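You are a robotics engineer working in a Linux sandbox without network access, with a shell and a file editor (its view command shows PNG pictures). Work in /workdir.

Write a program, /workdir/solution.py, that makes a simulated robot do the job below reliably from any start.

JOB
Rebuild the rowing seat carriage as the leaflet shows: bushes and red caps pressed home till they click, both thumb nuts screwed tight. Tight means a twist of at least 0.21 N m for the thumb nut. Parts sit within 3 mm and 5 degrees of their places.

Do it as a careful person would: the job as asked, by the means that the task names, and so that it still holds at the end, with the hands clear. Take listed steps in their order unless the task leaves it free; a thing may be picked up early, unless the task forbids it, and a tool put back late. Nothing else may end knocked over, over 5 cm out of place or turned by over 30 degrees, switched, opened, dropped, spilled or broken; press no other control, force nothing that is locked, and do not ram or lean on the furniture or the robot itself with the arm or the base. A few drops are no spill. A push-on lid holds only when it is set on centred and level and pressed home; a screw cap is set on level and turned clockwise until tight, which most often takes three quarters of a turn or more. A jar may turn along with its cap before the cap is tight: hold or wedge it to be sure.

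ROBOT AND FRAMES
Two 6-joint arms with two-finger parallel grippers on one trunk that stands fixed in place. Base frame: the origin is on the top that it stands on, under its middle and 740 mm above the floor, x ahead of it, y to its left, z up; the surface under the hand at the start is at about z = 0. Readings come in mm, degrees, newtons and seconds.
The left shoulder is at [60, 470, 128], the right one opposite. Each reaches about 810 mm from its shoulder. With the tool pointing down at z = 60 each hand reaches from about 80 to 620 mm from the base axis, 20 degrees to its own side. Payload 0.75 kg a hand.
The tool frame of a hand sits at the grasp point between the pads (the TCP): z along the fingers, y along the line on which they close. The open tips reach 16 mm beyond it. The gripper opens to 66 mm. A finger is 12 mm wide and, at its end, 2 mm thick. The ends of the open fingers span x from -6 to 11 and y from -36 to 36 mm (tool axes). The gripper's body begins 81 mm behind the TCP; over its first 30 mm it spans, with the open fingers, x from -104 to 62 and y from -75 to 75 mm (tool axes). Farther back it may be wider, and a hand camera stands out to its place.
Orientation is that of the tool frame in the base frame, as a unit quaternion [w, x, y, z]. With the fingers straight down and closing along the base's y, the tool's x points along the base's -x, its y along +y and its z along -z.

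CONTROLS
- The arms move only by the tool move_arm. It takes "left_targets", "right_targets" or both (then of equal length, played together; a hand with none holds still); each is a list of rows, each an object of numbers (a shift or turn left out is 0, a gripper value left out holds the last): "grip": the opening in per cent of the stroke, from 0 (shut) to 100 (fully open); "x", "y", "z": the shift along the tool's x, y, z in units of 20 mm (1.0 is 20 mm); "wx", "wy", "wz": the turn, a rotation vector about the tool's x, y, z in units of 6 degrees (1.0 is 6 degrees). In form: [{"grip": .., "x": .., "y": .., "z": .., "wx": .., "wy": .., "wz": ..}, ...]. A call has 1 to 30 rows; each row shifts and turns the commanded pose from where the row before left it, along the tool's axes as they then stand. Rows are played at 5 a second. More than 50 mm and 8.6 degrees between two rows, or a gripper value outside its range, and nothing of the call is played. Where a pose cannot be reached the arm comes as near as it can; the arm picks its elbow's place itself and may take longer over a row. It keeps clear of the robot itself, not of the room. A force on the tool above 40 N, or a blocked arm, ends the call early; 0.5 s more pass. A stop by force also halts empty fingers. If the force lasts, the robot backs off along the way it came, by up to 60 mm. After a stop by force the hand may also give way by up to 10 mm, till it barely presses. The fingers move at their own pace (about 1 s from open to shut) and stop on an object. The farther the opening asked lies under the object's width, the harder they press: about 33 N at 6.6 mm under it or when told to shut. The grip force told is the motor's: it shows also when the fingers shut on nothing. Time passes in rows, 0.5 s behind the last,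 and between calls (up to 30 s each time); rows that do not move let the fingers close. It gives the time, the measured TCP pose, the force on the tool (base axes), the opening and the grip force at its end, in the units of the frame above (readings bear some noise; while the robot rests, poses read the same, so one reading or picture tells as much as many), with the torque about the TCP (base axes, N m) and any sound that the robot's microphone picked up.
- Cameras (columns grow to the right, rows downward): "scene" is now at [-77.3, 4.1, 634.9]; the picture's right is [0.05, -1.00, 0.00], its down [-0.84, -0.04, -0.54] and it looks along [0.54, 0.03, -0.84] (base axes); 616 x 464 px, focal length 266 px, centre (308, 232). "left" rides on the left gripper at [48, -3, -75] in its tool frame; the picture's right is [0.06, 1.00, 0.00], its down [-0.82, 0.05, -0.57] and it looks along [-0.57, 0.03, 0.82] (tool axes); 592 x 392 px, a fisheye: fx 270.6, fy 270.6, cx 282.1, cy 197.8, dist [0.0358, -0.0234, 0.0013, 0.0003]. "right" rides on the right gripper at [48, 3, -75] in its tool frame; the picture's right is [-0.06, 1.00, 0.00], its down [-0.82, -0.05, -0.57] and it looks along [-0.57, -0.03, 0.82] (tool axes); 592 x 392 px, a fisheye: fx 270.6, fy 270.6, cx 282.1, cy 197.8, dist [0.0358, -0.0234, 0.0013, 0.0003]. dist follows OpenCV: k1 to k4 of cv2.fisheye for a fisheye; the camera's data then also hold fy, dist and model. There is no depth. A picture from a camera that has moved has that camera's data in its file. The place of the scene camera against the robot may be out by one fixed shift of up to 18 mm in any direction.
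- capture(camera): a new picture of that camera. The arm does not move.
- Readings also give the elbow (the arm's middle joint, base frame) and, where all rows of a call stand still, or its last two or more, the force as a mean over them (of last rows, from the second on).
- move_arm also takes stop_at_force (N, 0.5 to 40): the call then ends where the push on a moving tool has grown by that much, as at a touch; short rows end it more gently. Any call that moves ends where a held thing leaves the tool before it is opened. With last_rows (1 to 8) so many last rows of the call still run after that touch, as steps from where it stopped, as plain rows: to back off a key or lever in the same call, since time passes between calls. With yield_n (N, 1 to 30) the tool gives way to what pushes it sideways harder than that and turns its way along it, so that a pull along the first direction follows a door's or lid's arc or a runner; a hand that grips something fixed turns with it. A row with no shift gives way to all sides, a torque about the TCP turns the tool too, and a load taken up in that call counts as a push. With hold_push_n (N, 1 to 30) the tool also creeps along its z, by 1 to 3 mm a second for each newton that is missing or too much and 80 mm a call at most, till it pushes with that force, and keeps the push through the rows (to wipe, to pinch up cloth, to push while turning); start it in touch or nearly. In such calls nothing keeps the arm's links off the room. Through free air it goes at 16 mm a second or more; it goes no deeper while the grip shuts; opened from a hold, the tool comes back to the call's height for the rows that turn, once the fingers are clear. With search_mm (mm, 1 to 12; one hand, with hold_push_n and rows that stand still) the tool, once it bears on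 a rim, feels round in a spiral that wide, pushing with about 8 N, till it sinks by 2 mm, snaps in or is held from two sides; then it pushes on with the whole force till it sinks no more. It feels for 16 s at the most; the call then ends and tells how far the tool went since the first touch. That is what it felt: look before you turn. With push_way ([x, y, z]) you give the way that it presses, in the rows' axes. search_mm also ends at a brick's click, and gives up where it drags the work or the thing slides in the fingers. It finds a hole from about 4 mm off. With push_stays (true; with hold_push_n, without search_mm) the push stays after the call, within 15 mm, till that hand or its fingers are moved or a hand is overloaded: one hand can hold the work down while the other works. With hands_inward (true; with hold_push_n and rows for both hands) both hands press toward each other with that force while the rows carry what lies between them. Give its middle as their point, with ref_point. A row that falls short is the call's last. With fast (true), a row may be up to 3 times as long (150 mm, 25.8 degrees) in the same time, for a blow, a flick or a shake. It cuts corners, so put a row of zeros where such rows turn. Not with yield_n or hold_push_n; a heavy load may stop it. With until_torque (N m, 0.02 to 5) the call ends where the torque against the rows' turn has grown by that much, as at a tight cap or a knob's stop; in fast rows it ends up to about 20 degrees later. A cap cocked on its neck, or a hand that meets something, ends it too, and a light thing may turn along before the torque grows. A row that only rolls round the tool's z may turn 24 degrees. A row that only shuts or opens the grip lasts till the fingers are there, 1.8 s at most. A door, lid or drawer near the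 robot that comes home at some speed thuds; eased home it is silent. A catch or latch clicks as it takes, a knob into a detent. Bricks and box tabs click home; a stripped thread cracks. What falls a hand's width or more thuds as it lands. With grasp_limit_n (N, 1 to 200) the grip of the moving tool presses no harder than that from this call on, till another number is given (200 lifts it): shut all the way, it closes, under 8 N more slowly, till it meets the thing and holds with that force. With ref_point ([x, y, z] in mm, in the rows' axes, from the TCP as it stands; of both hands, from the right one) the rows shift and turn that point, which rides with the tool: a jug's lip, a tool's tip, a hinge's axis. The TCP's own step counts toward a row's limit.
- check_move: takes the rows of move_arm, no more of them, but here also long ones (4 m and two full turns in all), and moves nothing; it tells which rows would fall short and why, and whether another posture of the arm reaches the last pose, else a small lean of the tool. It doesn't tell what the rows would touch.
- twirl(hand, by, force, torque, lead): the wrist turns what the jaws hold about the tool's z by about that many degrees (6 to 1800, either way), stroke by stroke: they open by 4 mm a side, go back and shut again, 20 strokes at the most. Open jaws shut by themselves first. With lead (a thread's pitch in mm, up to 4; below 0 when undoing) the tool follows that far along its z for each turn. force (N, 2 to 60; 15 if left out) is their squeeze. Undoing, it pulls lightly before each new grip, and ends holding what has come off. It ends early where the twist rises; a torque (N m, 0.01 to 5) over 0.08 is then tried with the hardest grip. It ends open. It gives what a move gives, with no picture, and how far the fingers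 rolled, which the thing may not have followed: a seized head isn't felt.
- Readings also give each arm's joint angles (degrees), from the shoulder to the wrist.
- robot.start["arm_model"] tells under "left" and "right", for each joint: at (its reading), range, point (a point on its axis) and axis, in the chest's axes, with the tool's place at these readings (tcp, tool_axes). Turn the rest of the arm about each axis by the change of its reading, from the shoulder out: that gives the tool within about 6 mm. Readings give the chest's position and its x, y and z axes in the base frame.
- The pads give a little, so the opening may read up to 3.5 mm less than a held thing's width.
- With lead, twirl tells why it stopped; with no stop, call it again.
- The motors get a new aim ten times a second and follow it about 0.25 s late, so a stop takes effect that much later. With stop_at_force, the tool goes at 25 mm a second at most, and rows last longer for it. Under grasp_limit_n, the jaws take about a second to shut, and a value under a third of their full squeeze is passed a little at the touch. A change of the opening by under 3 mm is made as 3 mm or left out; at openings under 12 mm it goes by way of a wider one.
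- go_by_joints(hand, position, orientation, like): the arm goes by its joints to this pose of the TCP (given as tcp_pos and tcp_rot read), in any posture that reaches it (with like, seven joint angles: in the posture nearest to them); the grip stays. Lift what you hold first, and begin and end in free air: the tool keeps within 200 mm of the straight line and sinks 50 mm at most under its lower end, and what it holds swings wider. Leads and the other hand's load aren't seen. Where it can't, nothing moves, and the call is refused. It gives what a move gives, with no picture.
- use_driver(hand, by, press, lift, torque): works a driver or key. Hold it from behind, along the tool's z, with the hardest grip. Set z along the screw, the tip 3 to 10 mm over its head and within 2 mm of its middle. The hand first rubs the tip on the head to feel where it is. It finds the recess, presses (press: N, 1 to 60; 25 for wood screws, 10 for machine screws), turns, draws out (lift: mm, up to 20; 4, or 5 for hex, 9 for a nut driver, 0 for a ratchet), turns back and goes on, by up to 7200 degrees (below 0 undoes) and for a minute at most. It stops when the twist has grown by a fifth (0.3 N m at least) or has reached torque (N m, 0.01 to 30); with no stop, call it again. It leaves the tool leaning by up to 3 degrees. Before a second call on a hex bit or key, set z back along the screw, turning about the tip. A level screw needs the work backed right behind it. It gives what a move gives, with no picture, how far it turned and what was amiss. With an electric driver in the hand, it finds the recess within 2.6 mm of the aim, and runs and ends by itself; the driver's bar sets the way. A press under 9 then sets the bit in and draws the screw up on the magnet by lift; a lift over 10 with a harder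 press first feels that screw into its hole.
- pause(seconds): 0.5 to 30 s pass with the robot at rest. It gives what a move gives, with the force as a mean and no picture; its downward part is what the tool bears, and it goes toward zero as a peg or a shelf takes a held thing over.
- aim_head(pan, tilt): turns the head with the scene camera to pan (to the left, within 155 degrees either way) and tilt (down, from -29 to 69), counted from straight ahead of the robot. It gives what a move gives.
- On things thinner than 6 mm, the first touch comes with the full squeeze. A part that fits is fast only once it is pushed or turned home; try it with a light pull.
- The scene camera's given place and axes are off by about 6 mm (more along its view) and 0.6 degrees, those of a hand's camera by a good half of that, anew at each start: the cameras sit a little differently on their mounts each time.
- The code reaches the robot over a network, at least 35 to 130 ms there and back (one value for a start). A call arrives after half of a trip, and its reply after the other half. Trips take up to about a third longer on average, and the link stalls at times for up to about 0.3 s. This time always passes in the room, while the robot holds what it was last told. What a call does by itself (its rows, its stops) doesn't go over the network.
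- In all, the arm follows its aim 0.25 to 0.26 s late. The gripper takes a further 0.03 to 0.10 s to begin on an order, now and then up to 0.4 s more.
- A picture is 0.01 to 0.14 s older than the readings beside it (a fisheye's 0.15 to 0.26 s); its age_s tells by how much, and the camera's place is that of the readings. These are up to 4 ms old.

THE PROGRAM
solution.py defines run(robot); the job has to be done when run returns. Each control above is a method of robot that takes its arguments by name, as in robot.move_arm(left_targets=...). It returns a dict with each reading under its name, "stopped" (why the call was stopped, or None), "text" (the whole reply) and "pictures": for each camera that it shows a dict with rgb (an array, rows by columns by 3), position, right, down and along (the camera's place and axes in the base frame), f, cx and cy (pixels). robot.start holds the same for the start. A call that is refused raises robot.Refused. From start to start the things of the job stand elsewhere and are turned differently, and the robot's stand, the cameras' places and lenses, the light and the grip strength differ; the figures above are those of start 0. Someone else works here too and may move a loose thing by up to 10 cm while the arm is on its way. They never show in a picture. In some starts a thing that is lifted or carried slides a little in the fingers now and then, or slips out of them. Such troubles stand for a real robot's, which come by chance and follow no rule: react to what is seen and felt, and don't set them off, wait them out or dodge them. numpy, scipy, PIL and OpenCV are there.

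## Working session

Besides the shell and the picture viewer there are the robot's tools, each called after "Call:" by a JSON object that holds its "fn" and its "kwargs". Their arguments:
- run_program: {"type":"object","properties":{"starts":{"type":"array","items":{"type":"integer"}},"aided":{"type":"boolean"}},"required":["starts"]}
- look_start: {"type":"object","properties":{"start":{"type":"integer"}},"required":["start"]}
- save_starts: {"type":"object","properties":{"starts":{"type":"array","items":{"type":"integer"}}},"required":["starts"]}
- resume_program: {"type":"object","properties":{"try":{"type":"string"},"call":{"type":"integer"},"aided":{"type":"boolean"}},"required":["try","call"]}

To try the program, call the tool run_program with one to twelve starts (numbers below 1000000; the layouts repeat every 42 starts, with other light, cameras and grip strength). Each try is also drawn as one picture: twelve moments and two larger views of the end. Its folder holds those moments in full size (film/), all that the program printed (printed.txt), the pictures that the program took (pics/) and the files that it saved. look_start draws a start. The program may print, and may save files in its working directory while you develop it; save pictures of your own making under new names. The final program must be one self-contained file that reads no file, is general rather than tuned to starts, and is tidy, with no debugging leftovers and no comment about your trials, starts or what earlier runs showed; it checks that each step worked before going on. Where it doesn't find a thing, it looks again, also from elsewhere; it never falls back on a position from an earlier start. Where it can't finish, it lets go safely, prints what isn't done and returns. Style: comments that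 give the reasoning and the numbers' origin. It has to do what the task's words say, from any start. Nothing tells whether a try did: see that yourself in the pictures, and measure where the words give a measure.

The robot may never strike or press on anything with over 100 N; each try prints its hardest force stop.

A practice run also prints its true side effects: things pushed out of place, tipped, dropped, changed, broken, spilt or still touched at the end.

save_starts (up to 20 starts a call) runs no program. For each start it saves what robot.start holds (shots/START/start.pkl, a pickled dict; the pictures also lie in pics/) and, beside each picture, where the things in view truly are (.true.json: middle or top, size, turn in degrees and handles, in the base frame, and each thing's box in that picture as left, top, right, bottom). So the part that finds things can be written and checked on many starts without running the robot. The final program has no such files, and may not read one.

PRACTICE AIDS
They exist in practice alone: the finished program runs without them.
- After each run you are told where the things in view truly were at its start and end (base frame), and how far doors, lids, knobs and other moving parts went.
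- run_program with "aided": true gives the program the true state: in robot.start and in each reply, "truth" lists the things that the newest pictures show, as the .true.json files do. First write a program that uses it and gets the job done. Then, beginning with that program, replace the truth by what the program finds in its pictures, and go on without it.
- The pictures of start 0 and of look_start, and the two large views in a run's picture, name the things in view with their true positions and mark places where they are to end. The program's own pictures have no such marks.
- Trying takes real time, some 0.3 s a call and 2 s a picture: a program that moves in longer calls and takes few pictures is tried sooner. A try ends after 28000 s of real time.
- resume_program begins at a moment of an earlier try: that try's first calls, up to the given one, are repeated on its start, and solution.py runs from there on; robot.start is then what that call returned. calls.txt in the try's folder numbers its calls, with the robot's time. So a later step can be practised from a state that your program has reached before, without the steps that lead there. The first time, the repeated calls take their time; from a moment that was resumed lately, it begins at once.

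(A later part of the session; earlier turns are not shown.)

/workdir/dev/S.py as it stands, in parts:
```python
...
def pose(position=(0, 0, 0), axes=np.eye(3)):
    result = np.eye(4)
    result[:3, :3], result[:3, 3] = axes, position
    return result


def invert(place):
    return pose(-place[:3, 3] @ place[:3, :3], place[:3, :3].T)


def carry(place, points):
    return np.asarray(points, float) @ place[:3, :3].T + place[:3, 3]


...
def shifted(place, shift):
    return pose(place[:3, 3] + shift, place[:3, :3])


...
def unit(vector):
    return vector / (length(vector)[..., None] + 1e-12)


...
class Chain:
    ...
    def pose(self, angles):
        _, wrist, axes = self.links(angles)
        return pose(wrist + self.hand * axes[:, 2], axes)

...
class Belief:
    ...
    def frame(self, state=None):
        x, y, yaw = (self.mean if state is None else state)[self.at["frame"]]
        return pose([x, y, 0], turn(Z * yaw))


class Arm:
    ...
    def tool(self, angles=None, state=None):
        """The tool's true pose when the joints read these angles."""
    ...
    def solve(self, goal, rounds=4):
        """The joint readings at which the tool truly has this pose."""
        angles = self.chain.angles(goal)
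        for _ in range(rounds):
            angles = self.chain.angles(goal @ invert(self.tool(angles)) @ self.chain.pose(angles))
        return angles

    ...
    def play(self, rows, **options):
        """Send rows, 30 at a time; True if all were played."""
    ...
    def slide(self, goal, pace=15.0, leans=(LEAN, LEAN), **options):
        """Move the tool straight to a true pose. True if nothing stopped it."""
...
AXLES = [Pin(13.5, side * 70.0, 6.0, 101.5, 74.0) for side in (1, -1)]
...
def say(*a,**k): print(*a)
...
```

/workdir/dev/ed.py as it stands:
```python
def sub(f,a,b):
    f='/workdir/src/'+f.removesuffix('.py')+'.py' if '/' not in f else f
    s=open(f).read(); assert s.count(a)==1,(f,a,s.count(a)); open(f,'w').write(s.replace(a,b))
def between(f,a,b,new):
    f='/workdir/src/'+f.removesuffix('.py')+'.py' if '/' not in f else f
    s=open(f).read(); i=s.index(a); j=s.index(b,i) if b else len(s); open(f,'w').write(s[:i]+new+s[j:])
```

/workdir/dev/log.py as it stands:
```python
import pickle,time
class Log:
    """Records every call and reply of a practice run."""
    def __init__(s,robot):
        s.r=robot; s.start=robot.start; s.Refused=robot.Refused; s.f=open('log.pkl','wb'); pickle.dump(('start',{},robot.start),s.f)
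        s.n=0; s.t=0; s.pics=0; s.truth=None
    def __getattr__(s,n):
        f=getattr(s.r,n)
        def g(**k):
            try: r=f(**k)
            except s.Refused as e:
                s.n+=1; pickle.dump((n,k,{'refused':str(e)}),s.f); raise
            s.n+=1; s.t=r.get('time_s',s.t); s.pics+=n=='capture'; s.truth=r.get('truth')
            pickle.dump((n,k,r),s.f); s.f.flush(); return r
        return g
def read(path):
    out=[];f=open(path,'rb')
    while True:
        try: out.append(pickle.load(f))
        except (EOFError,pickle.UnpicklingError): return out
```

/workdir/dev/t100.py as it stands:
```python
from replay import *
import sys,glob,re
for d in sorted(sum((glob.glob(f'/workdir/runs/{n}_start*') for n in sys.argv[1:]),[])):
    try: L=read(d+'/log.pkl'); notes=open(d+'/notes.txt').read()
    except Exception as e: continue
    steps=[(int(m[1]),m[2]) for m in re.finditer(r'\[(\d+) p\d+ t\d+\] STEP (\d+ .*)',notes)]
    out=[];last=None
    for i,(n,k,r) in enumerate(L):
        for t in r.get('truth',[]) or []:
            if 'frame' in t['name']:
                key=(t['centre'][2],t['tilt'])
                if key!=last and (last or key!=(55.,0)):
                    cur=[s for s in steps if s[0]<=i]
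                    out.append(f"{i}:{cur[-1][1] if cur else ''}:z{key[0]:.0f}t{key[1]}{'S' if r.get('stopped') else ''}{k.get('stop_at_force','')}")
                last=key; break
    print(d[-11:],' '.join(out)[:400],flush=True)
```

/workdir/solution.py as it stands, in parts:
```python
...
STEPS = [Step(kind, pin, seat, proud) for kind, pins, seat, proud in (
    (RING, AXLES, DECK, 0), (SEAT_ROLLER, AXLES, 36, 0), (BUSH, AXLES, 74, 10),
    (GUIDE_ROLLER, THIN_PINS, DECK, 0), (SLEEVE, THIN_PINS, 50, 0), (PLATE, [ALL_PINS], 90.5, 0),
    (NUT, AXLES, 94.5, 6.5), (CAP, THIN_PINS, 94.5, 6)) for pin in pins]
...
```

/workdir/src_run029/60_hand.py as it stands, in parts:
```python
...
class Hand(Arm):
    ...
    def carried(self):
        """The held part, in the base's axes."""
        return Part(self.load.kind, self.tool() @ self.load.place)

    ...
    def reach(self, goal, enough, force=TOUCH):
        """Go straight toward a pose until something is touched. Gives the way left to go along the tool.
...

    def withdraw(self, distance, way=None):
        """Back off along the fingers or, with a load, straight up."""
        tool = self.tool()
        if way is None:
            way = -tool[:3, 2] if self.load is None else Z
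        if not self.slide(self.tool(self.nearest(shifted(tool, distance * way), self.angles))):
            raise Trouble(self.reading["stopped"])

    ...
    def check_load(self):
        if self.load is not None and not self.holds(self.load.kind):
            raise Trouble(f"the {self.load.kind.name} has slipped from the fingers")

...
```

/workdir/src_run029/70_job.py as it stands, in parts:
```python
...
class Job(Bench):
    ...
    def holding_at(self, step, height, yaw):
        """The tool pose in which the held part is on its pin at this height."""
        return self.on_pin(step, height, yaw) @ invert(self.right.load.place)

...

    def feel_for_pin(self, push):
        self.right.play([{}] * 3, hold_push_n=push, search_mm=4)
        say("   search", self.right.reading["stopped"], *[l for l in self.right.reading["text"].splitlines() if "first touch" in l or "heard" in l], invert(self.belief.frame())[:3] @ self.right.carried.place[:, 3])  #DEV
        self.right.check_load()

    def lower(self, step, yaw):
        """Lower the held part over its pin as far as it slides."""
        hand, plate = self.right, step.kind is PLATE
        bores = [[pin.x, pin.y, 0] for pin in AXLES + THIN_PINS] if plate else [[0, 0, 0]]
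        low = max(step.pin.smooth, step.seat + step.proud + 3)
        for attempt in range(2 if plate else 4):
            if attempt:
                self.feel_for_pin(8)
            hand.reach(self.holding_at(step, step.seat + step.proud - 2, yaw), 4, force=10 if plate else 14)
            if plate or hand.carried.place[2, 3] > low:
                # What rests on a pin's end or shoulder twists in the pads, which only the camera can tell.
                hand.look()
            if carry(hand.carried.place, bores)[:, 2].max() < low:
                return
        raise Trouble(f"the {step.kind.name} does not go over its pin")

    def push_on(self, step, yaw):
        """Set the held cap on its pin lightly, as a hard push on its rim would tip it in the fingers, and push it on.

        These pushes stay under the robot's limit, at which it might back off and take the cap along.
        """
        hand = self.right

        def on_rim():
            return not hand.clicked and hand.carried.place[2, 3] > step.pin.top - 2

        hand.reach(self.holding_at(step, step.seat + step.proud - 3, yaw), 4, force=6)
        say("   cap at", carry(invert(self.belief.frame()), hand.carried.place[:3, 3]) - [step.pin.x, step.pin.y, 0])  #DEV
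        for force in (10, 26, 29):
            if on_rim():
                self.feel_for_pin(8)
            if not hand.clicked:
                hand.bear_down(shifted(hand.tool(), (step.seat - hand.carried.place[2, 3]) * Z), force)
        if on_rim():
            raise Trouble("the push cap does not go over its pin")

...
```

```bash
cd /workdir/dev; cat ed.py; python3 - <<'E'
from ed import *
sub('70_job','''    def feel_for_pin(self, push):
        self.right.play([{}] * 3, hold_push_n=push, search_mm=4)
        say("   search", self.right.reading["stopped"], *[l for l in self.right.reading["text"].splitlines() if "first touch" in l or "heard" in l], invert(self.belief.frame())[:3] @ self.right.carried.place[:, 3])  #DEV
        self.right.check_load()

''','')
sub('70_job','''        low = max(step.pin.smooth, step.seat + step.proud + 3)
        for attempt in range(2 if plate else 4):
            if attempt:
                self.feel_for_pin(8)
            hand.reach(self.holding_at(step, step.seat + step.proud - 2, yaw), 4, force=10 if plate else 14)
''','''        end, low = step.seat + step.proud - 2, max(step.pin.smooth, step.seat + step.proud + 3)
        for attempt in range(2 if plate else 4):
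            if attempt:
                hand.sink(search_mm=4)
            # A stop by force makes the hand rise, and a part that binds on an axle would then lift the frame
            # out of its tray. So such a part is only led past the shoulder, and then sinks under a steady push.
            aim = np.clip(hand.carried.place[2, 3] - 3, end, max(end, step.pin.smooth + 8) if step.pin in AXLES else end)
            if hand.reach(self.holding_at(step, aim, yaw), 4, force=10 if plate else 14) < 4 and aim > end + 4:
                hand.sink()
''')
sub('70_job','''        hand.reach(self.holding_at(step, step.seat + step.proud - 3, yaw), 4, force=6)
''','''        hand.slide(self.holding_at(step, step.seat + step.proud - 3, yaw), pace=3)
        hand.check_load()
''')
sub('70_job','''                self.feel_for_pin(8)
''','''                hand.sink(search_mm=4)
''')
sub('60_hand','''    def withdraw(self, distance, way=None):''','''    def sink(self, **options):
        """Let the held part go straight down for as far as it gives way to a light push."""
        here, below = self.chain.pose(self.angles), self.chain.pose(self.solve(shifted(self.tool(), -40 * Z)))
        self.play([{}] * 3, hold_push_n=8, push_way=unit(carry(invert(here), below[:3, 3])).tolist(), **options)
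        say("   search" if options else "   sink", self.reading["stopped"], self.reading[self.hand + "_force"], *[l for l in self.reading["text"].splitlines() if "first touch" in l or "heard" in l], invert(self.belief.frame())[:3] @ self.carried.place[:, 3], self.carried.axis * 57.3)  #DEV
        self.check_load()

    def withdraw(self, distance, way=None):''')
E
cd ..; grep -n "clicked" src/70_job.py src/60_hand.py | cut -c1-140; cat dev/x8.py | head -30; cat build.py
```

```text
def sub(f,a,b):
    f='/workdir/src/'+f.removesuffix('.py')+'.py' if '/' not in f else f
    s=open(f).read(); assert s.count(a)==1,(f,a,s.count(a)); open(f,'w').write(s.replace(a,b))
def between(f,a,b,new):
    f='/workdir/src/'+f.removesuffix('.py')+'.py' if '/' not in f else f
    s=open(f).read(); i=s.index(a); j=s.index(b,i) if b else len(s); open(f,'w').write(s[:i]+new+s[j:])
src/70_job.py:382:            return not hand.clicked and hand.carried.place[2, 3] > step.pin.top - 2
src/70_job.py:390:            if not hand.clicked:
src/70_job.py:458:        self.home = hand.clicked if step.proud else height < step.seat + 5
src/70_job.py:475:        """Press a bush or a cap home with the fingertips, from a side not yet tried. True if it clicked."""
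src/70_job.py:483:        hand.clicked = False
src/70_job.py:485:            if not hand.clicked:
src/70_job.py:488:        return hand.clicked
src/70_job.py:545:                # What is low and has stayed silent under the hardest pushes from four sides has clicked unheard.
src/60_hand.py:122:            if self.clicked or left < enough or left > before - 1:
src/60_hand.py:347:        self.clicked = False
# forced drops: the fingers open a little in the middle of a carry
import random
_do,_play=Job.do,Arm.play
_plan={}
def _do2(job,step):
    r=_plan.setdefault('r',random.Random(int(abs(job.robot.start['left_tcp_pos'][0])*1000+job.robot.start['right_tcp_pos'][1]*10)))
    _plan['armed']=r.random()<DROP.get(step.kind.name,.5); _plan['skip']=r.choice([0,0,1])*(step.kind is PLATE)
    _do(job,step)
def _play2(h,rows,**o):
    if _plan.get('armed') and h.load is not None and not o and len(rows)>=(5 if h.load.kind is PLATE else 8):
        if _plan['skip']: _plan['skip']-=1; return _play(h,rows,**o)
        _plan['armed']=False; i=_plan['r'].randrange(1,min(len(rows),28)-1); rows=[dict(w) for w in rows[:i+2]]
        rows[i]['grip']=min((h.width+12)/.66,100)
        h.robot.move_arm(**{h.hand+'_targets':rows}); r=h.robot.move_arm(**{h.hand+'_targets':[{'grip':0}]})
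        r['stopped']='the held thing left the tool'; h.note(r); h.lose_command(); say('DROP',h.load.kind.name,h.carried.middle); return False
    return _play(h,rows,**o)
Job.do,Arm.play=_do2,_play2
DROP={'side plate':0,'spacer ring':.35,'guide roller':.35,'spacer sleeve':.4,'thumb nut':.7,'push cap':.7,'bronze bush':.6,'seat roller':.6}
import glob,sys
body=''.join(open(f).read() for f in sorted(glob.glob('/workdir/src/*.py')))
clean=''.join(l for l in body.splitlines(True) if '#DEV' not in l)
open('/workdir/dev/S.py','w').write(body+'\ndef say(*a,**k): print(*a)\ndef keep(*a,**k): pass\ndef checkpoint(*a): pass\ndef logged(r): return r\n')
if len(sys.argv)>1:
    open('/workdir/solution.py','w').write(clean if sys.argv[1]=='final' else body+'\n\n'+open('/workdir/dev/devhead.py').read()+(open(sys.argv[1]).read() if sys.argv[1]!='dev' else ''))
```

```bash
cd /workdir; cat > dev/x10.py <<'E'

STEPS[:]=[STEPS[i] for i in (0,2)]
E
python3 build.py dev/x10.py; python3 -m py_compile solution.py
```

```text
(no output)
```

Call:
{"fn": "run_program", "kwargs": {"starts": [65,55], "aided": true}}

```text
start 65: the program ran to its end; ended at 190 s after 104 calls; force stops 0; side effects: none; picture: runs/030_start65/film.png
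truly, at the start (base frame, mm): side plate middle [332.0, -416.0, 22.0], turned -39.0 degrees; spacer ring middle [195.0, 81.0, 4.0], turned -156.0 degrees; seat roller middle [195.0, 202.0, 25.0], turned -77.0 degrees; guide roller middle [365.0, 191.0, 11.0], turned 20.0 degrees; spacer sleeve middle [133.0, -9.0, 20.0], turned -147.0 degrees; spacer ring middle [139.0, 151.0, 4.0], turned -172.0 degrees; seat roller middle [348.0, 90.0, 25.0], turned -107.0 degrees; guide roller middle [217.0, 288.0, 11.0], turned -102.0 degrees; spacer sleeve middle [332.0, 280.0, 20.0], turned 156.0 degrees; bronze bush middle [363.0, -77.0, 8.0], turned 106.0 degrees; thumb nut middle [82.0, -33.0, 13.0], turned -66.0 degrees; push cap middle [92.0, -307.0, 8.0], turned -169.0 degrees; bronze bush middle [252.0, 145.0, 8.0], turned -90.0 degrees; thumb nut middle [35.0, -241.0, 13.0], turned 145.0 degrees; push cap middle [102.0, -222.0, 8.0], turned 4.0 degrees; carriage frame middle [217.0, -80.0, 55.0], turned -90.0 degrees
truly, at the end (base frame, mm): side plate middle [332.0, -416.0, 22.0], turned -39.0 degrees; spacer ring middle [266.0, 70.0, 4.0], turned -155.0 degrees; seat roller middle [230.0, -9.0, 61.0], turned 150.0 degrees; guide roller middle [365.0, 191.0, 11.0], turned 20.0 degrees; spacer sleeve middle [133.0, -9.0, 20.0], turned -147.0 degrees; spacer ring middle [230.0, -9.0, 32.0], turned 7.0 degrees; seat roller middle [348.0, 90.0, 25.0], turned -107.0 degrees; guide roller middle [217.0, 288.0, 11.0], turned -102.0 degrees; spacer sleeve middle [332.0, 280.0, 20.0], turned 156.0 degrees; bronze bush middle [363.0, -77.0, 8.0], turned 106.0 degrees; thumb nut middle [82.0, -33.0, 13.0], turned -66.0 degrees; push cap middle [92.0, -307.0, 8.0],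 turned -169.0 degrees; bronze bush middle [252.0, 145.0, 8.0], turned -90.0 degrees; thumb nut middle [35.0, -241.0, 13.0], turned 145.0 degrees; push cap middle [102.0, -222.0, 8.0], turned 4.0 degrees; yellow plate middle [305.0, 472.0, 59.0], turned 93.0 degrees

start 55: the program ran to its end; ended at 157 s after 81 calls; force stops 0; side effects: none; picture: runs/030_start55/film.png
truly, at the start (base frame, mm): side plate middle [377.0, -300.0, 24.0], turned -16.0 degrees; spacer ring middle [373.0, 80.0, 4.0], turned -90.0 degrees; seat roller middle [391.0, 207.0, 25.0], turned 169.0 degrees; guide roller middle [183.0, 84.0, 11.0], turned -28.0 degrees; spacer sleeve middle [291.0, 273.0, 20.0], turned 18.0 degrees; spacer ring middle [467.0, -74.0, 4.0], turned 81.0 degrees; seat roller middle [86.0, 166.0, 25.0], turned -147.0 degrees; guide roller middle [196.0, -9.0, 11.0], turned 124.0 degrees; spacer sleeve middle [369.0, 129.0, 20.0], turned 168.0 degrees; bronze bush middle [478.0, 220.0, 8.0], turned 4.0 degrees; thumb nut middle [188.0, -204.0, 13.0], turned -82.0 degrees; push cap middle [306.0, -350.0, 8.0], turned 126.0 degrees; bronze bush middle [195.0, -127.0, 8.0], turned -16.0 degrees; thumb nut middle [173.0, -347.0, 13.0], turned -171.0 degrees; push cap middle [139.0, -240.0, 8.0], turned -168.0 degrees; carriage frame middle [317.0, -80.0, 55.0], turned -90.0 degrees
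truly, at the end (base frame, mm): side plate middle [377.0, -300.0, 24.0], turned -16.0 degrees; spacer ring middle [373.0, 80.0, 4.0], turned -90.0 degrees; seat roller middle [391.0, 207.0, 25.0], turned 169.0 degrees; guide roller middle [183.0, 84.0, 11.0], turned -28.0 degrees; spacer sleeve middle [291.0, 273.0, 20.0], turned 18.0 degrees; seat roller middle [330.0, -10.0, 61.0], turned 25.0 degrees; guide roller middle [196.0, -9.0, 11.0], turned 124.0 degrees; spacer sleeve middle [369.0, 129.0, 20.0], turned 168.0 degrees; bronze bush middle [478.0, 220.0, 8.0], turned 4.0 degrees; thumb nut middle [188.0, -204.0, 13.0], turned -82.0 degrees; push cap middle [306.0, -350.0, 8.0], turned 126.0 degrees; bronze bush middle [195.0, -127.0, 8.0], turned -16.0 degrees; thumb nut middle [173.0, -347.0, 13.0], turned -171.0 degrees; push cap middle [139.0, -240.0, 8.0], turned -168.0 degrees; yellow plate middle [405.0, 472.0, 59.0], turned 93.0 degrees; green plate middle [405.0, 564.0, 65.0], turned -97.0 degrees
```

```bash
cd /workdir; for s in 65 55; do echo == $s; grep -A 9 "frame right" runs/030_start$s/notes.txt | grep "reach\|sink\|search\|check\|TROUBLE\|load" | cut -c1-260; done; cd dev; python3 t100.py 030; python3 - <<'E'
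from replay import *
for s in (65,55):
    L=read(f'/workdir/runs/030_start{s}/log.pkl')
    for i,(n,k,r) in enumerate(L):
        if 'hold_push_n' in k: print(s,i,k['push_way'],'search_mm' in k,r['time_s']-L[i-1][2]['time_s'],np.array(r['right_tcp_pos'])-[x[2] for x in L[:i] if 'right_tcp_pos' in x[2]][-1]['right_tcp_pos'],r['text'][:300].replace('\n',' | '))
E
```

```text
== 65
[57 p17 t111]    reach [0.6 0.8 2.3] [ 1.3 -1.8 -0.3] [-1.6, -2.5, 0.0] 
[58 p17 t112]    sink None [-0.2, -2.2, 2.7] [12.9 70.1 72.1] [ 2.   1.2 57.3]
[61 p18 t115]    check 0.67 [-1.4 -0.2 -2.9  0.  -0.   0. ]
[61 p18 t115]    check 0.57 [-1.5  0.4 -0.6  0.  -0.   0. ]
[98 p26 t180]    reach [ 0.  -0.1  3.6] [ 1.5 -0.6 -0.1] [-0.1, 2.3, -0.4] 
[99 p26 t182]    sink None [0.1, -0.2, 0.3] [13.4 70.3 69.9] [ 0.7  1.6 57.3]
[102 p27 t184]    check 0.77 [-0.9  0.5  0.5 -0.  -0.1  0. ]
[102 p27 t184]    check 0.76 [-0.9  0.5  0.6 -0.  -0.1 -0. ]
== 55
[24 p9 t51]    reach [ 2.1  1.3 -0.3] [ 0.3 -1.2  0.1] [-5.3, -4.6, 4.0] 
[34 p11 t69]    reach [-1.2 -1.1 -9.2] [ 0.7  0.6 -0. ] [-0.5, -3.9, 9.4] 
[35 p11 t70]    reach [-1.4 -1.2 -9.1] [ 0.7  0.6 -0. ] [-1.3, -1.8, 17.5] 
[36 p12 t70]    load spacer ring 0.77 [-0.5 -0.2 17.1] [  0.5  -0.1 -57.3] 21.10
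[37 p12 t78]    search stopped in row 3 (right hand): it sank and bears again, or is held from two sides; the commanded pose is now the measured one [-1.6, -3.3, 0.1] the right tool went since the first touch: [-3.1, -1.5, -61.0] [12.6 69.9 30.2] [-4.1  0.9 57
[38 p12 t80]    reach [-0.2 -1.  -1.7] [-0.7  1.9  0.2] [-2.6, -3.1, 5.5] 
[75 p21 t146]    reach [ 0.7 -0.2  2.4] [ 1.1 -0.8  0. ] [0.5, 0.6, 0.3] 
[76 p21 t148]    sink None [-0.7, 0.6, 1.1] [12.7 70.2 70.4] [ 0.9  1.1 57.3]
[79 p22 t150]    check 0.74 [-0.8 -0.3  0.1 -0.1 -0.  -0. ]
[79 p22 t150]    check 0.76 [-0.7 -0.2  0.3 -0.  -0.   0. ]
030_start55 
030_start65 
65 58 [0.07474081161433983, 0.02284786576653044, 0.9969412149716221] False 1.2999999999999972 [ 0.7  0.7 -7.4] time_s: 112.3 | left_tcp_pos: [228.9, 470.4, 330.4] | left_tcp_rot: [0.004, -0.002, 1.0, 0.003] | left_force: [-0.4, 0.3, 0.5] | left_mean force: [-0.07, 0.18, -0.15] | left_torque: [0.0, -0.02, -0.02] | left_width: 32.0 | left_grip_force: 0.0 | left_joint angles: [0.3, -32.2, 0.0, 99.3, -0.4, 112.4, 0.3] | left_elbo
65 99 [0.009656138823695561, 0.07152949161860145, 0.9973917439059499] False 1.3000000000000114 [ 0.3  0.2 -8.3] time_s: 181.5 | left_tcp_pos: [228.1, 471.0, 328.5] | left_tcp_rot: [-0.003, -0.003, 1.0, 0.002] | left_force: [-0.3, 0.8, -0.5] | left_mean force: [0.66, -0.34, -0.08] | left_torque: [0.0, -0.01, 0.03] | left_width: 58.2 | left_grip_force: 0.1 | left_joint angles: [-0.1, -32.0, 0.0, 99.6, -0.3, 112.7, 0.1] | left_elTraceback (most recent call last):
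  File "<stdin>", line 5, in <module>
KeyError: 'time_s'
```

```bash
cd /workdir/dev; python3 - <<'E'
from ed import *
between('60_hand','    def sink(self','    def withdraw(self','''    def sink(self, seconds, **options):
        """Let the held part go straight down, by some 15 mm a second, for as far as it gives way to a light push."""
        here, below = self.chain.pose(self.angles), self.chain.pose(self.solve(shifted(self.tool(), -40 * Z)))
        way = unit(carry(invert(here), below[:3, 3]))
        self.play([{}] * round(5 * seconds), hold_push_n=8, push_way=way.tolist(), **options)
        say("   search" if options else "   sink", self.reading["stopped"], self.reading[self.hand + "_force"], *[l for l in self.reading["text"].splitlines() if "first touch" in l or "heard" in l], invert(self.belief.frame())[:3] @ self.carried.place[:, 3], self.carried.axis * 57.3)  #DEV
        self.check_load()

    def feel_for_pin(self):
        self.sink(0.6, search_mm=4)

''')
s=open('/workdir/src/70_job.py').read().replace('hand.sink(search_mm=4)','hand.feel_for_pin()').replace('hand.sink()','hand.sink(5)'); open('/workdir/src/70_job.py','w').write(s)
E
cd ..; cat > dev/x10.py <<'E'

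STEPS[:]=[STEPS[i] for i in (0,1,2,3,13,14)]
E
python3 build.py dev/x10.py; python3 -m py_compile solution.py; sed -n 350,395p src/70_job.py
```

```text
            hand.look()
        hand.settle(hand.raised(self.holding_at(step, top, yaw), 7))
        return yaw

    def lower(self, step, yaw):
        """Lower the held part over its pin as far as it slides."""
        hand, plate = self.right, step.kind is PLATE
        bores = [[pin.x, pin.y, 0] for pin in AXLES + THIN_PINS] if plate else [[0, 0, 0]]
        end, low = step.seat + step.proud - 2, max(step.pin.smooth, step.seat + step.proud + 3)
        for attempt in range(2 if plate else 4):
            if attempt:
                hand.feel_for_pin()
            # A stop by force makes the hand rise, and a part that binds on an axle would then lift the frame
            # out of its tray. So such a part is only led past the shoulder, and then sinks under a steady push.
            aim = np.clip(hand.carried.place[2, 3] - 3, end, max(end, step.pin.smooth + 8) if step.pin in AXLES else end)
            if hand.reach(self.holding_at(step, aim, yaw), 4, force=10 if plate else 14) < 4 and aim > end + 4:
                hand.sink(5)
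            if plate or hand.carried.place[2, 3] > low:
                # What rests on a pin's end or shoulder twists in the pads, which only the camera can tell.
                hand.look()
            if carry(hand.carried.place, bores)[:, 2].max() < low:
                return
        raise Trouble(f"the {step.kind.name} does not go over its pin")

    def push_on(self, step, yaw):
        """Set the held cap on its pin lightly, as a hard push on its rim would tip it in the fingers, and push it on.

        These pushes stay under the robot's limit, at which it might back off and take the cap along.
        """
        hand = self.right

        def on_rim():
            return not hand.clicked and hand.carried.place[2, 3] > step.pin.top - 2

        hand.slide(self.holding_at(step, step.seat + step.proud - 3, yaw), pace=3)
        hand.check_load()
        say("   cap at", carry(invert(self.belief.frame()), hand.carried.place[:3, 3]) - [step.pin.x, step.pin.y, 0])  #DEV
        for force in (10, 26, 29):
            if on_rim():
                hand.feel_for_pin()
            if not hand.clicked:
                hand.bear_down(shifted(hand.tool(), (step.seat - hand.carried.place[2, 3]) * Z), force)
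        if on_rim():
            raise Trouble("the push cap does not go over its pin")

    def start_thread(self, step, yaw):
```

Call:
{"fn": "run_program", "kwargs": {"starts": [65,55,53,41,54,50,56,45], "aided": true}}

```text
start 65: the program ran to its end; ended at 386 s after 215 calls; force stops 0; side effects: none; picture: runs/031_start65/film.png
truly, at the start (base frame, mm): side plate middle [332.0, -416.0, 22.0], turned -39.0 degrees; spacer ring middle [195.0, 81.0, 4.0], turned -156.0 degrees; seat roller middle [195.0, 202.0, 25.0], turned -77.0 degrees; guide roller middle [365.0, 191.0, 11.0], turned 20.0 degrees; spacer sleeve middle [133.0, -9.0, 20.0], turned -147.0 degrees; spacer ring middle [139.0, 151.0, 4.0], turned -172.0 degrees; seat roller middle [348.0, 90.0, 25.0], turned -107.0 degrees; guide roller middle [217.0, 288.0, 11.0], turned -102.0 degrees; spacer sleeve middle [332.0, 280.0, 20.0], turned 156.0 degrees; bronze bush middle [363.0, -77.0, 8.0], turned 106.0 degrees; thumb nut middle [82.0, -33.0, 13.0], turned -66.0 degrees; push cap middle [92.0, -307.0, 8.0], turned -169.0 degrees; bronze bush middle [252.0, 145.0, 8.0], turned -90.0 degrees; thumb nut middle [35.0, -241.0, 13.0], turned 145.0 degrees; push cap middle [102.0, -222.0, 8.0], turned 4.0 degrees; carriage frame middle [217.0, -80.0, 55.0], turned -90.0 degrees
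truly, at the end (base frame, mm): side plate middle [332.0, -416.0, 22.0], turned -39.0 degrees; seat roller middle [230.0, -10.0, 61.0], turned 148.0 degrees; guide roller middle [365.0, 191.0, 11.0], turned 20.0 degrees; spacer sleeve middle [133.0, -9.0, 20.0], turned -147.0 degrees; spacer ring middle [231.0, -150.0, 32.0], turned -159.0 degrees; seat roller middle [230.0, -150.0, 61.0], turned -54.0 degrees; guide roller middle [217.0, 288.0, 11.0], turned -102.0 degrees; spacer sleeve middle [332.0, 280.0, 20.0], turned 156.0 degrees; bronze bush middle [363.0, -77.0, 8.0], turned 106.0 degrees; thumb nut middle [82.0, -33.0, 13.0], turned -66.0 degrees; push cap middle [181.0, -116.0, 103.0], turned -162.0 degrees; bronze bush middle [252.0, 145.0, 8.0], turned -90.0 degrees; thumb nut middle [35.0, -241.0, 13.0], turned 145.0 degrees; push cap middle [180.0, -44.0, 103.0], turned -116.0 degrees; yellow plate middle [305.0, 472.0, 59.0], turned 93.0 degrees; green plate middle [305.0, 564.0, 65.0], turned -97.0 degrees

start 55: the program ran to its end; ended at 373 s after 205 calls; force stops 0; side effects: none; picture: runs/031_start55/film.png
truly, at the start (base frame, mm): side plate middle [377.0, -300.0, 24.0], turned -16.0 degrees; spacer ring middle [373.0, 80.0, 4.0], turned -90.0 degrees; seat roller middle [391.0, 207.0, 25.0], turned 169.0 degrees; guide roller middle [183.0, 84.0, 11.0], turned -28.0 degrees; spacer sleeve middle [291.0, 273.0, 20.0], turned 18.0 degrees; spacer ring middle [467.0, -74.0, 4.0], turned 81.0 degrees; seat roller middle [86.0, 166.0, 25.0], turned -147.0 degrees; guide roller middle [196.0, -9.0, 11.0], turned 124.0 degrees; spacer sleeve middle [369.0, 129.0, 20.0], turned 168.0 degrees; bronze bush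 middle [478.0, 220.0, 8.0], turned 4.0 degrees; thumb nut middle [188.0, -204.0, 13.0], turned -82.0 degrees; push cap middle [306.0, -350.0, 8.0], turned 126.0 degrees; bronze bush middle [195.0, -127.0, 8.0], turned -16.0 degrees; thumb nut middle [173.0, -347.0, 13.0], turned -171.0 degrees; push cap middle [139.0, -240.0, 8.0], turned -168.0 degrees; carriage frame middle [317.0, -80.0, 55.0], turned -90.0 degrees
truly, at the end (base frame, mm): side plate middle [377.0, -300.0, 24.0], turned -16.0 degrees; seat roller middle [329.0, -150.0, 61.0], turned 132.0 degrees; guide roller middle [183.0, 84.0, 11.0], turned -28.0 degrees; spacer sleeve middle [291.0, 273.0, 20.0], turned 18.0 degrees; seat roller middle [330.0, -10.0, 61.0], turned 27.0 degrees; guide roller middle [196.0, -9.0, 11.0], turned 124.0 degrees; spacer sleeve middle [369.0, 129.0, 20.0], turned 168.0 degrees; bronze bush middle [478.0, 220.0, 8.0], turned 4.0 degrees; thumb nut middle [188.0, -204.0, 13.0], turned -82.0 degrees; push cap middle [280.0, -116.0, 103.0], turned 161.0 degrees; bronze bush middle [195.0, -127.0, 8.0], turned -16.0 degrees; thumb nut middle [173.0, -347.0, 13.0], turned -171.0 degrees; push cap middle [280.0, -44.0, 103.0], turned 86.0 degrees; yellow plate middle [405.0, 472.0, 59.0], turned 93.0 degrees; green plate middle [405.0, 564.0, 65.0], turned -97.0 degrees; blue plate middle [405.0, 380.0, 53.0], turned 91.0 degrees

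start 53: the program ran to its end; ended at 370 s after 214 calls; force stops 0; side effects: none; picture: runs/031_start53/film.png
truly, at the start (base frame, mm): side plate middle [326.0, -433.0, 20.0], turned -173.0 degrees; spacer ring middle [123.0, 263.0, 4.0], turned -92.0 degrees; seat roller middle [217.0, 153.0, 25.0], turned 60.0 degrees; guide roller middle [208.0, 222.0, 11.0], turned 36.0 degrees; spacer sleeve middle [308.0, 211.0, 20.0], turned 94.0 degrees; spacer ring middle [117.0, 23.0, 4.0], turned -110.0 degrees; seat roller middle [447.0, 255.0, 25.0], turned 22.0 degrees; guide roller middle [359.0, 69.0, 11.0], turned 142.0 degrees; spacer sleeve middle [46.0, 128.0, 20.0], turned -15.0 degrees; bronze bush middle [263.0, 332.0, 8.0], turned -82.0 degrees; thumb nut middle [228.0, -279.0, 13.0], turned -107.0 degrees; push cap middle [85.0, -338.0, 8.0], turned 176.0 degrees; bronze bush middle [437.0, 141.0, 8.0], turned -33.0 degrees; thumb nut middle [422.0, -88.0, 13.0], turned 101.0 degrees; push cap middle [380.0, -169.0, 8.0], turned -116.0 degrees; blue plate middle [355.0, 380.0, 53.0], turned 90.0 degrees
truly, at the end (base frame, mm): side plate middle [326.0, -433.0, 20.0], turned -173.0 degrees; seat roller middle [280.0, -10.0, 61.0], turned -71.0 degrees; guide roller middle [208.0, 222.0, 11.0], turned 36.0 degrees; spacer sleeve middle [308.0, 211.0, 20.0], turned 94.0 degrees; seat roller middle [279.0, -150.0, 61.0], turned -29.0 degrees; guide roller middle [359.0, 69.0, 11.0], turned 142.0 degrees; spacer sleeve middle [46.0, 128.0, 20.0], turned -15.0 degrees; bronze bush middle [263.0, 332.0, 8.0], turned -82.0 degrees; thumb nut middle [228.0, -279.0, 13.0], turned -107.0 degrees; push cap middle [230.0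, -44.0, 103.0], turned 55.0 degrees; bronze bush middle [437.0, 141.0, 8.0], turned -33.0 degrees; thumb nut middle [422.0, -88.0, 13.0], turned 101.0 degrees; push cap middle [230.0, -116.0, 103.0], turned -114.0 degrees; yellow plate middle [355.0, 472.0, 59.0], turned 93.0 degrees; green plate middle [355.0, 564.0, 65.0], turned -98.0 degrees; blue plate middle [355.0, 380.0, 53.0], turned 90.0 degrees

start 41: the program ran to its end; ended at 425 s after 227 calls; force stops 0; side effects: none; picture: runs/031_start41/film.png
truly, at the start (base frame, mm): side plate middle [448.0, -446.0, 20.0], turned -47.0 degrees; spacer ring middle [150.0, 5.0, 4.0], turned -43.0 degrees; seat roller middle [178.0, -100.0, 25.0], turned -26.0 degrees; guide roller middle [270.0, 97.0, 11.0], turned 163.0 degrees; spacer sleeve middle [451.0, -73.0, 20.0], turned -3.0 degrees; spacer ring middle [404.0, 134.0, 4.0], turned 25.0 degrees; seat roller middle [112.0, 177.0, 25.0], turned 45.0 degrees; guide roller middle [174.0, 84.0, 11.0], turned -84.0 degrees; spacer sleeve middle [396.0, 190.0, 20.0], turned -104.0 degrees; bronze bush middle [222.0, 334.0, 8.0], turned 79.0 degrees; thumb nut middle [259.0, -276.0, 13.0], turned 107.0 degrees; push cap middle [74.0, -112.0, 8.0], turned 166.0 degrees; bronze bush middle [419.0, 60.0, 8.0], turned 156.0 degrees; thumb nut middle [178.0, -333.0, 13.0], turned -56.0 degrees; push cap middle [383.0, -320.0, 8.0], turned 120.0 degrees; carriage frame middle [317.0, -80.0, 55.0], turned -90.0 degrees
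truly, at the end (base frame, mm): side plate middle [448.0, -446.0, 20.0], turned -47.0 degrees; seat roller middle [330.0, -10.0, 61.0], turned 172.0 degrees; guide roller middle [270.0, 97.0, 11.0], turned 163.0 degrees; spacer sleeve middle [451.0, -73.0, 20.0], turned -3.0 degrees; spacer ring middle [331.0, -150.0, 32.0], turned 6.0 degrees; seat roller middle [331.0, -150.0, 61.0], turned 82.0 degrees; guide roller middle [174.0, 84.0, 11.0], turned -84.0 degrees; spacer sleeve middle [396.0, 190.0, 20.0], turned -104.0 degrees; bronze bush middle [222.0, 334.0, 8.0], turned 79.0 degrees; thumb nut middle [259.0, -276.0, 13.0], turned 107.0 degrees; push cap middle [280.0, -44.0, 103.0], turned 48.0 degrees; bronze bush middle [419.0, 60.0, 8.0], turned 156.0 degrees; thumb nut middle [178.0, -333.0, 13.0], turned -56.0 degrees; push cap middle [280.0, -116.0, 103.0], turned 140.0 degrees; yellow plate middle [405.0, 472.0, 59.0], turned 93.0 degrees; green plate middle [405.0, 564.0, 65.0], turned -98.0 degrees

start 54: the program ran to its end; ended at 377 s after 214 calls; force stops 0; side effects: none; picture: runs/031_start54/film.png
truly, at the start (base frame, mm): side plate middle [516.0, -388.0, 25.0], turned -173.0 degrees; spacer ring middle [314.0, 314.0, 4.0], turned 87.0 degrees; seat roller middle [539.0, 313.0, 25.0], turned -95.0 degrees; guide roller middle [184.0, -76.0, 11.0], turned -50.0 degrees; spacer sleeve middle [183.0, 277.0, 20.0], turned 85.0 degrees; spacer ring middle [455.0, 175.0, 4.0], turned 94.0 degrees; seat roller middle [453.0, 92.0, 25.0], turned 147.0 degrees; guide roller middle [223.0, 360.0, 11.0], turned 171.0 degrees; spacer sleeve middle [443.0, -155.0, 20.0], turned 178.0 degrees; bronze bush middle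 [314.0, 102.0, 8.0], turned -160.0 degrees; thumb nut middle [373.0, -239.0, 13.0], turned -116.0 degrees; push cap middle [83.0, -317.0, 8.0], turned -173.0 degrees; bronze bush middle [291.0, 226.0, 8.0], turned 17.0 degrees; thumb nut middle [298.0, -260.0, 13.0], turned 169.0 degrees; push cap middle [259.0, -326.0, 8.0], turned -158.0 degrees; carriage frame middle [317.0, -80.0, 55.0], turned -90.0 degrees
truly, at the end (base frame, mm): side plate middle [516.0, -388.0, 25.0], turned -173.0 degrees; seat roller middle [330.0, -150.0, 61.0], turned -134.0 degrees; guide roller middle [184.0, -76.0, 11.0], turned -50.0 degrees; spacer sleeve middle [183.0, 277.0, 20.0], turned 85.0 degrees; seat roller middle [330.0, -10.0, 61.0], turned 12.0 degrees; guide roller middle [223.0, 360.0, 11.0], turned 171.0 degrees; spacer sleeve middle [443.0, -155.0, 20.0], turned 178.0 degrees; bronze bush middle [314.0, 102.0, 8.0], turned -160.0 degrees; thumb nut middle [373.0, -239.0, 13.0], turned -116.0 degrees; push cap middle [280.0, -116.0, 103.0], turned 157.0 degrees; bronze bush middle [291.0, 226.0, 8.0], turned 17.0 degrees; thumb nut middle [298.0, -260.0, 13.0], turned 169.0 degrees; push cap middle [280.0, -44.0, 103.0], turned 128.0 degrees; yellow plate middle [405.0, 472.0, 59.0], turned 93.0 degrees; green plate middle [405.0, 564.0, 65.0], turned -97.0 degrees; blue plate middle [405.0, 380.0, 53.0], turned 91.0 degrees

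start 50: the program ran to its end; ended at 371 s after 206 calls; force stops 0; side effects: none; picture: runs/031_start50/film.png
truly, at the start (base frame, mm): side plate middle [491.0, -429.0, 20.0], turned 23.0 degrees; spacer ring middle [352.0, 226.0, 4.0], turned 110.0 degrees; seat roller middle [474.0, -97.0, 25.0], turned 7.0 degrees; guide roller middle [393.0, 158.0, 11.0], turned -64.0 degrees; spacer sleeve middle [322.0, 39.0, 20.0], turned -17.0 degrees; spacer ring middle [466.0, 70.0, 4.0], turned 65.0 degrees; seat roller middle [103.0, 107.0, 25.0], turned 121.0 degrees; guide roller middle [421.0, 262.0, 11.0], turned 144.0 degrees; spacer sleeve middle [426.0, -42.0, 20.0], turned 111.0 degrees; bronze bush middle [329.0, 88.0, 8.0], turned -101.0 degrees; thumb nut middle [457.0, -165.0, 13.0], turned 147.0 degrees; push cap middle [199.0, -234.0, 8.0], turned -157.0 degrees; bronze bush middle [620.0, 216.0, 8.0], turned 19.0 degrees; thumb nut middle [336.0, -267.0, 13.0], turned 168.0 degrees; push cap middle [366.0, -422.0, 8.0], turned -16.0 degrees; carriage frame middle [317.0, -80.0, 55.0], turned -90.0 degrees
truly, at the end (base frame, mm): side plate middle [491.0, -429.0, 20.0], turned 23.0 degrees; spacer ring middle [330.0, -10.0, 32.0], turned -76.0 degrees; seat roller middle [330.0, -150.0, 61.0], turned -37.0 degrees; guide roller middle [393.0, 158.0, 11.0], turned -64.0 degrees; spacer sleeve middle [322.0, 39.0, 20.0], turned -17.0 degrees; spacer ring middle [330.0, -150.0, 32.0], turned 49.0 degrees; seat roller middle [330.0, -10.0, 61.0], turned 90.0 degrees; guide roller middle [421.0, 262.0, 11.0], turned 144.0 degrees; spacer sleeve middle [426.0, -42.0, 20.0], turned 111.0 degrees; bronze bush middle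 [329.0, 88.0, 8.0], turned -101.0 degrees; thumb nut middle [457.0, -165.0, 13.0], turned 147.0 degrees; push cap middle [280.0, -44.0, 103.0], turned 83.0 degrees; bronze bush middle [620.0, 216.0, 8.0], turned 19.0 degrees; thumb nut middle [336.0, -267.0, 13.0], turned 168.0 degrees; push cap middle [280.0, -116.0, 103.0], turned 37.0 degrees; yellow plate middle [405.0, 472.0, 59.0], turned 93.0 degrees

start 56: the program ran to its end; ended at 418 s after 229 calls; force stops 0; side effects: none; picture: runs/031_start56/film.png
truly, at the start (base frame, mm): side plate middle [402.0, -334.0, 25.0], turned -32.0 degrees; spacer ring middle [111.0, 299.0, 4.0], turned 148.0 degrees; seat roller middle [581.0, 254.0, 25.0], turned -127.0 degrees; guide roller middle [312.0, 176.0, 11.0], turned -45.0 degrees; spacer sleeve middle [498.0, -14.0, 20.0], turned 107.0 degrees; spacer ring middle [347.0, 253.0, 4.0], turned -148.0 degrees; seat roller middle [471.0, 104.0, 25.0], turned -63.0 degrees; guide roller middle [393.0, 175.0, 11.0], turned 44.0 degrees; spacer sleeve middle [264.0, 244.0, 20.0], turned 166.0 degrees; bronze bush middle [478.0, -142.0, 8.0], turned -8.0 degrees; thumb nut middle [145.0, -171.0, 13.0], turned -55.0 degrees; push cap middle [434.0, -205.0, 8.0], turned -59.0 degrees; bronze bush middle [427.0, 1.0, 8.0], turned -6.0 degrees; thumb nut middle [290.0, 82.0, 13.0], turned 30.0 degrees; push cap middle [108.0, -32.0, 8.0], turned -65.0 degrees; carriage frame middle [317.0, -80.0, 55.0], turned -90.0 degrees
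truly, at the end (base frame, mm): side plate middle [402.0, -334.0, 25.0], turned -32.0 degrees; seat roller middle [330.0, -10.0, 61.0], turned 30.0 degrees; guide roller middle [312.0, 176.0, 11.0], turned -45.0 degrees; spacer sleeve middle [498.0, -14.0, 20.0], turned 107.0 degrees; seat roller middle [330.0, -150.0, 61.0], turned 8.0 degrees; guide roller middle [393.0, 175.0, 11.0], turned 44.0 degrees; spacer sleeve middle [264.0, 244.0, 20.0], turned 166.0 degrees; bronze bush middle [478.0, -142.0, 8.0], turned -8.0 degrees; thumb nut middle [145.0, -171.0, 13.0], turned -55.0 degrees; push cap middle [280.0, -44.0, 103.0], turned -130.0 degrees; bronze bush middle [427.0, 1.0, 8.0], turned -6.0 degrees; thumb nut middle [290.0, 82.0, 13.0], turned 30.0 degrees; push cap middle [280.0, -116.0, 103.0], turned -51.0 degrees; yellow plate middle [405.0, 472.0, 59.0], turned 93.0 degrees; green plate middle [405.0, 564.0, 65.0], turned -97.0 degrees; blue plate middle [405.0, 380.0, 53.0], turned 91.0 degrees

start 45: the program ran to its end; ended at 371 s after 201 calls; force stops 0; side effects: none; picture: runs/031_start45/film.png
truly, at the start (base frame, mm): side plate middle [430.0, -360.0, 25.0], turned 103.0 degrees; spacer ring middle [332.0, 90.0, 4.0], turned 57.0 degrees; seat roller middle [393.0, 114.0, 25.0], turned -64.0 degrees; guide roller middle [191.0, 200.0, 11.0], turned -174.0 degrees; spacer sleeve middle [335.0, 186.0, 20.0], turned 0.0 degrees; spacer ring middle [153.0, -43.0, 4.0], turned 11.0 degrees; seat roller middle [273.0, 318.0, 25.0], turned 44.0 degrees; guide roller middle [248.0, 249.0, 11.0], turned -97.0 degrees; spacer sleeve middle [382.0, 207.0, 20.0], turned -113.0 degrees; bronze bush middle [486.0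, -87.0, 8.0], turned 4.0 degrees; thumb nut middle [221.0, -464.0, 13.0], turned 75.0 degrees; push cap middle [296.0, -442.0, 8.0], turned -35.0 degrees; bronze bush middle [442.0, -37.0, 8.0], turned 76.0 degrees; thumb nut middle [175.0, -215.0, 13.0], turned -71.0 degrees; push cap middle [428.0, -158.0, 8.0], turned -80.0 degrees; carriage frame middle [317.0, -80.0, 55.0], turned -90.0 degrees
truly, at the end (base frame, mm): side plate middle [430.0, -360.0, 25.0], turned 103.0 degrees; spacer ring middle [331.0, -150.0, 32.0], turned 5.0 degrees; seat roller middle [330.0, -10.0, 61.0], turned 148.0 degrees; guide roller middle [191.0, 200.0, 11.0], turned -174.0 degrees; spacer sleeve middle [335.0, 186.0, 20.0], turned 0.0 degrees; seat roller middle [331.0, -150.0, 61.0], turned 18.0 degrees; guide roller middle [248.0, 249.0, 11.0], turned -97.0 degrees; spacer sleeve middle [382.0, 207.0, 20.0], turned -113.0 degrees; bronze bush middle [486.0, -87.0, 8.0], turned 4.0 degrees; thumb nut middle [221.0, -464.0, 13.0], turned 75.0 degrees; push cap middle [280.0, -44.0, 103.0], turned -79.0 degrees; bronze bush middle [442.0, -37.0, 8.0], turned 76.0 degrees; thumb nut middle [175.0, -215.0, 13.0], turned -71.0 degrees; push cap middle [280.0, -116.0, 103.0], turned -64.0 degrees; yellow plate middle [405.0, 472.0, 59.0], turned 93.0 degrees; green plate middle [405.0, 564.0, 65.0], turned -98.0 degrees
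```

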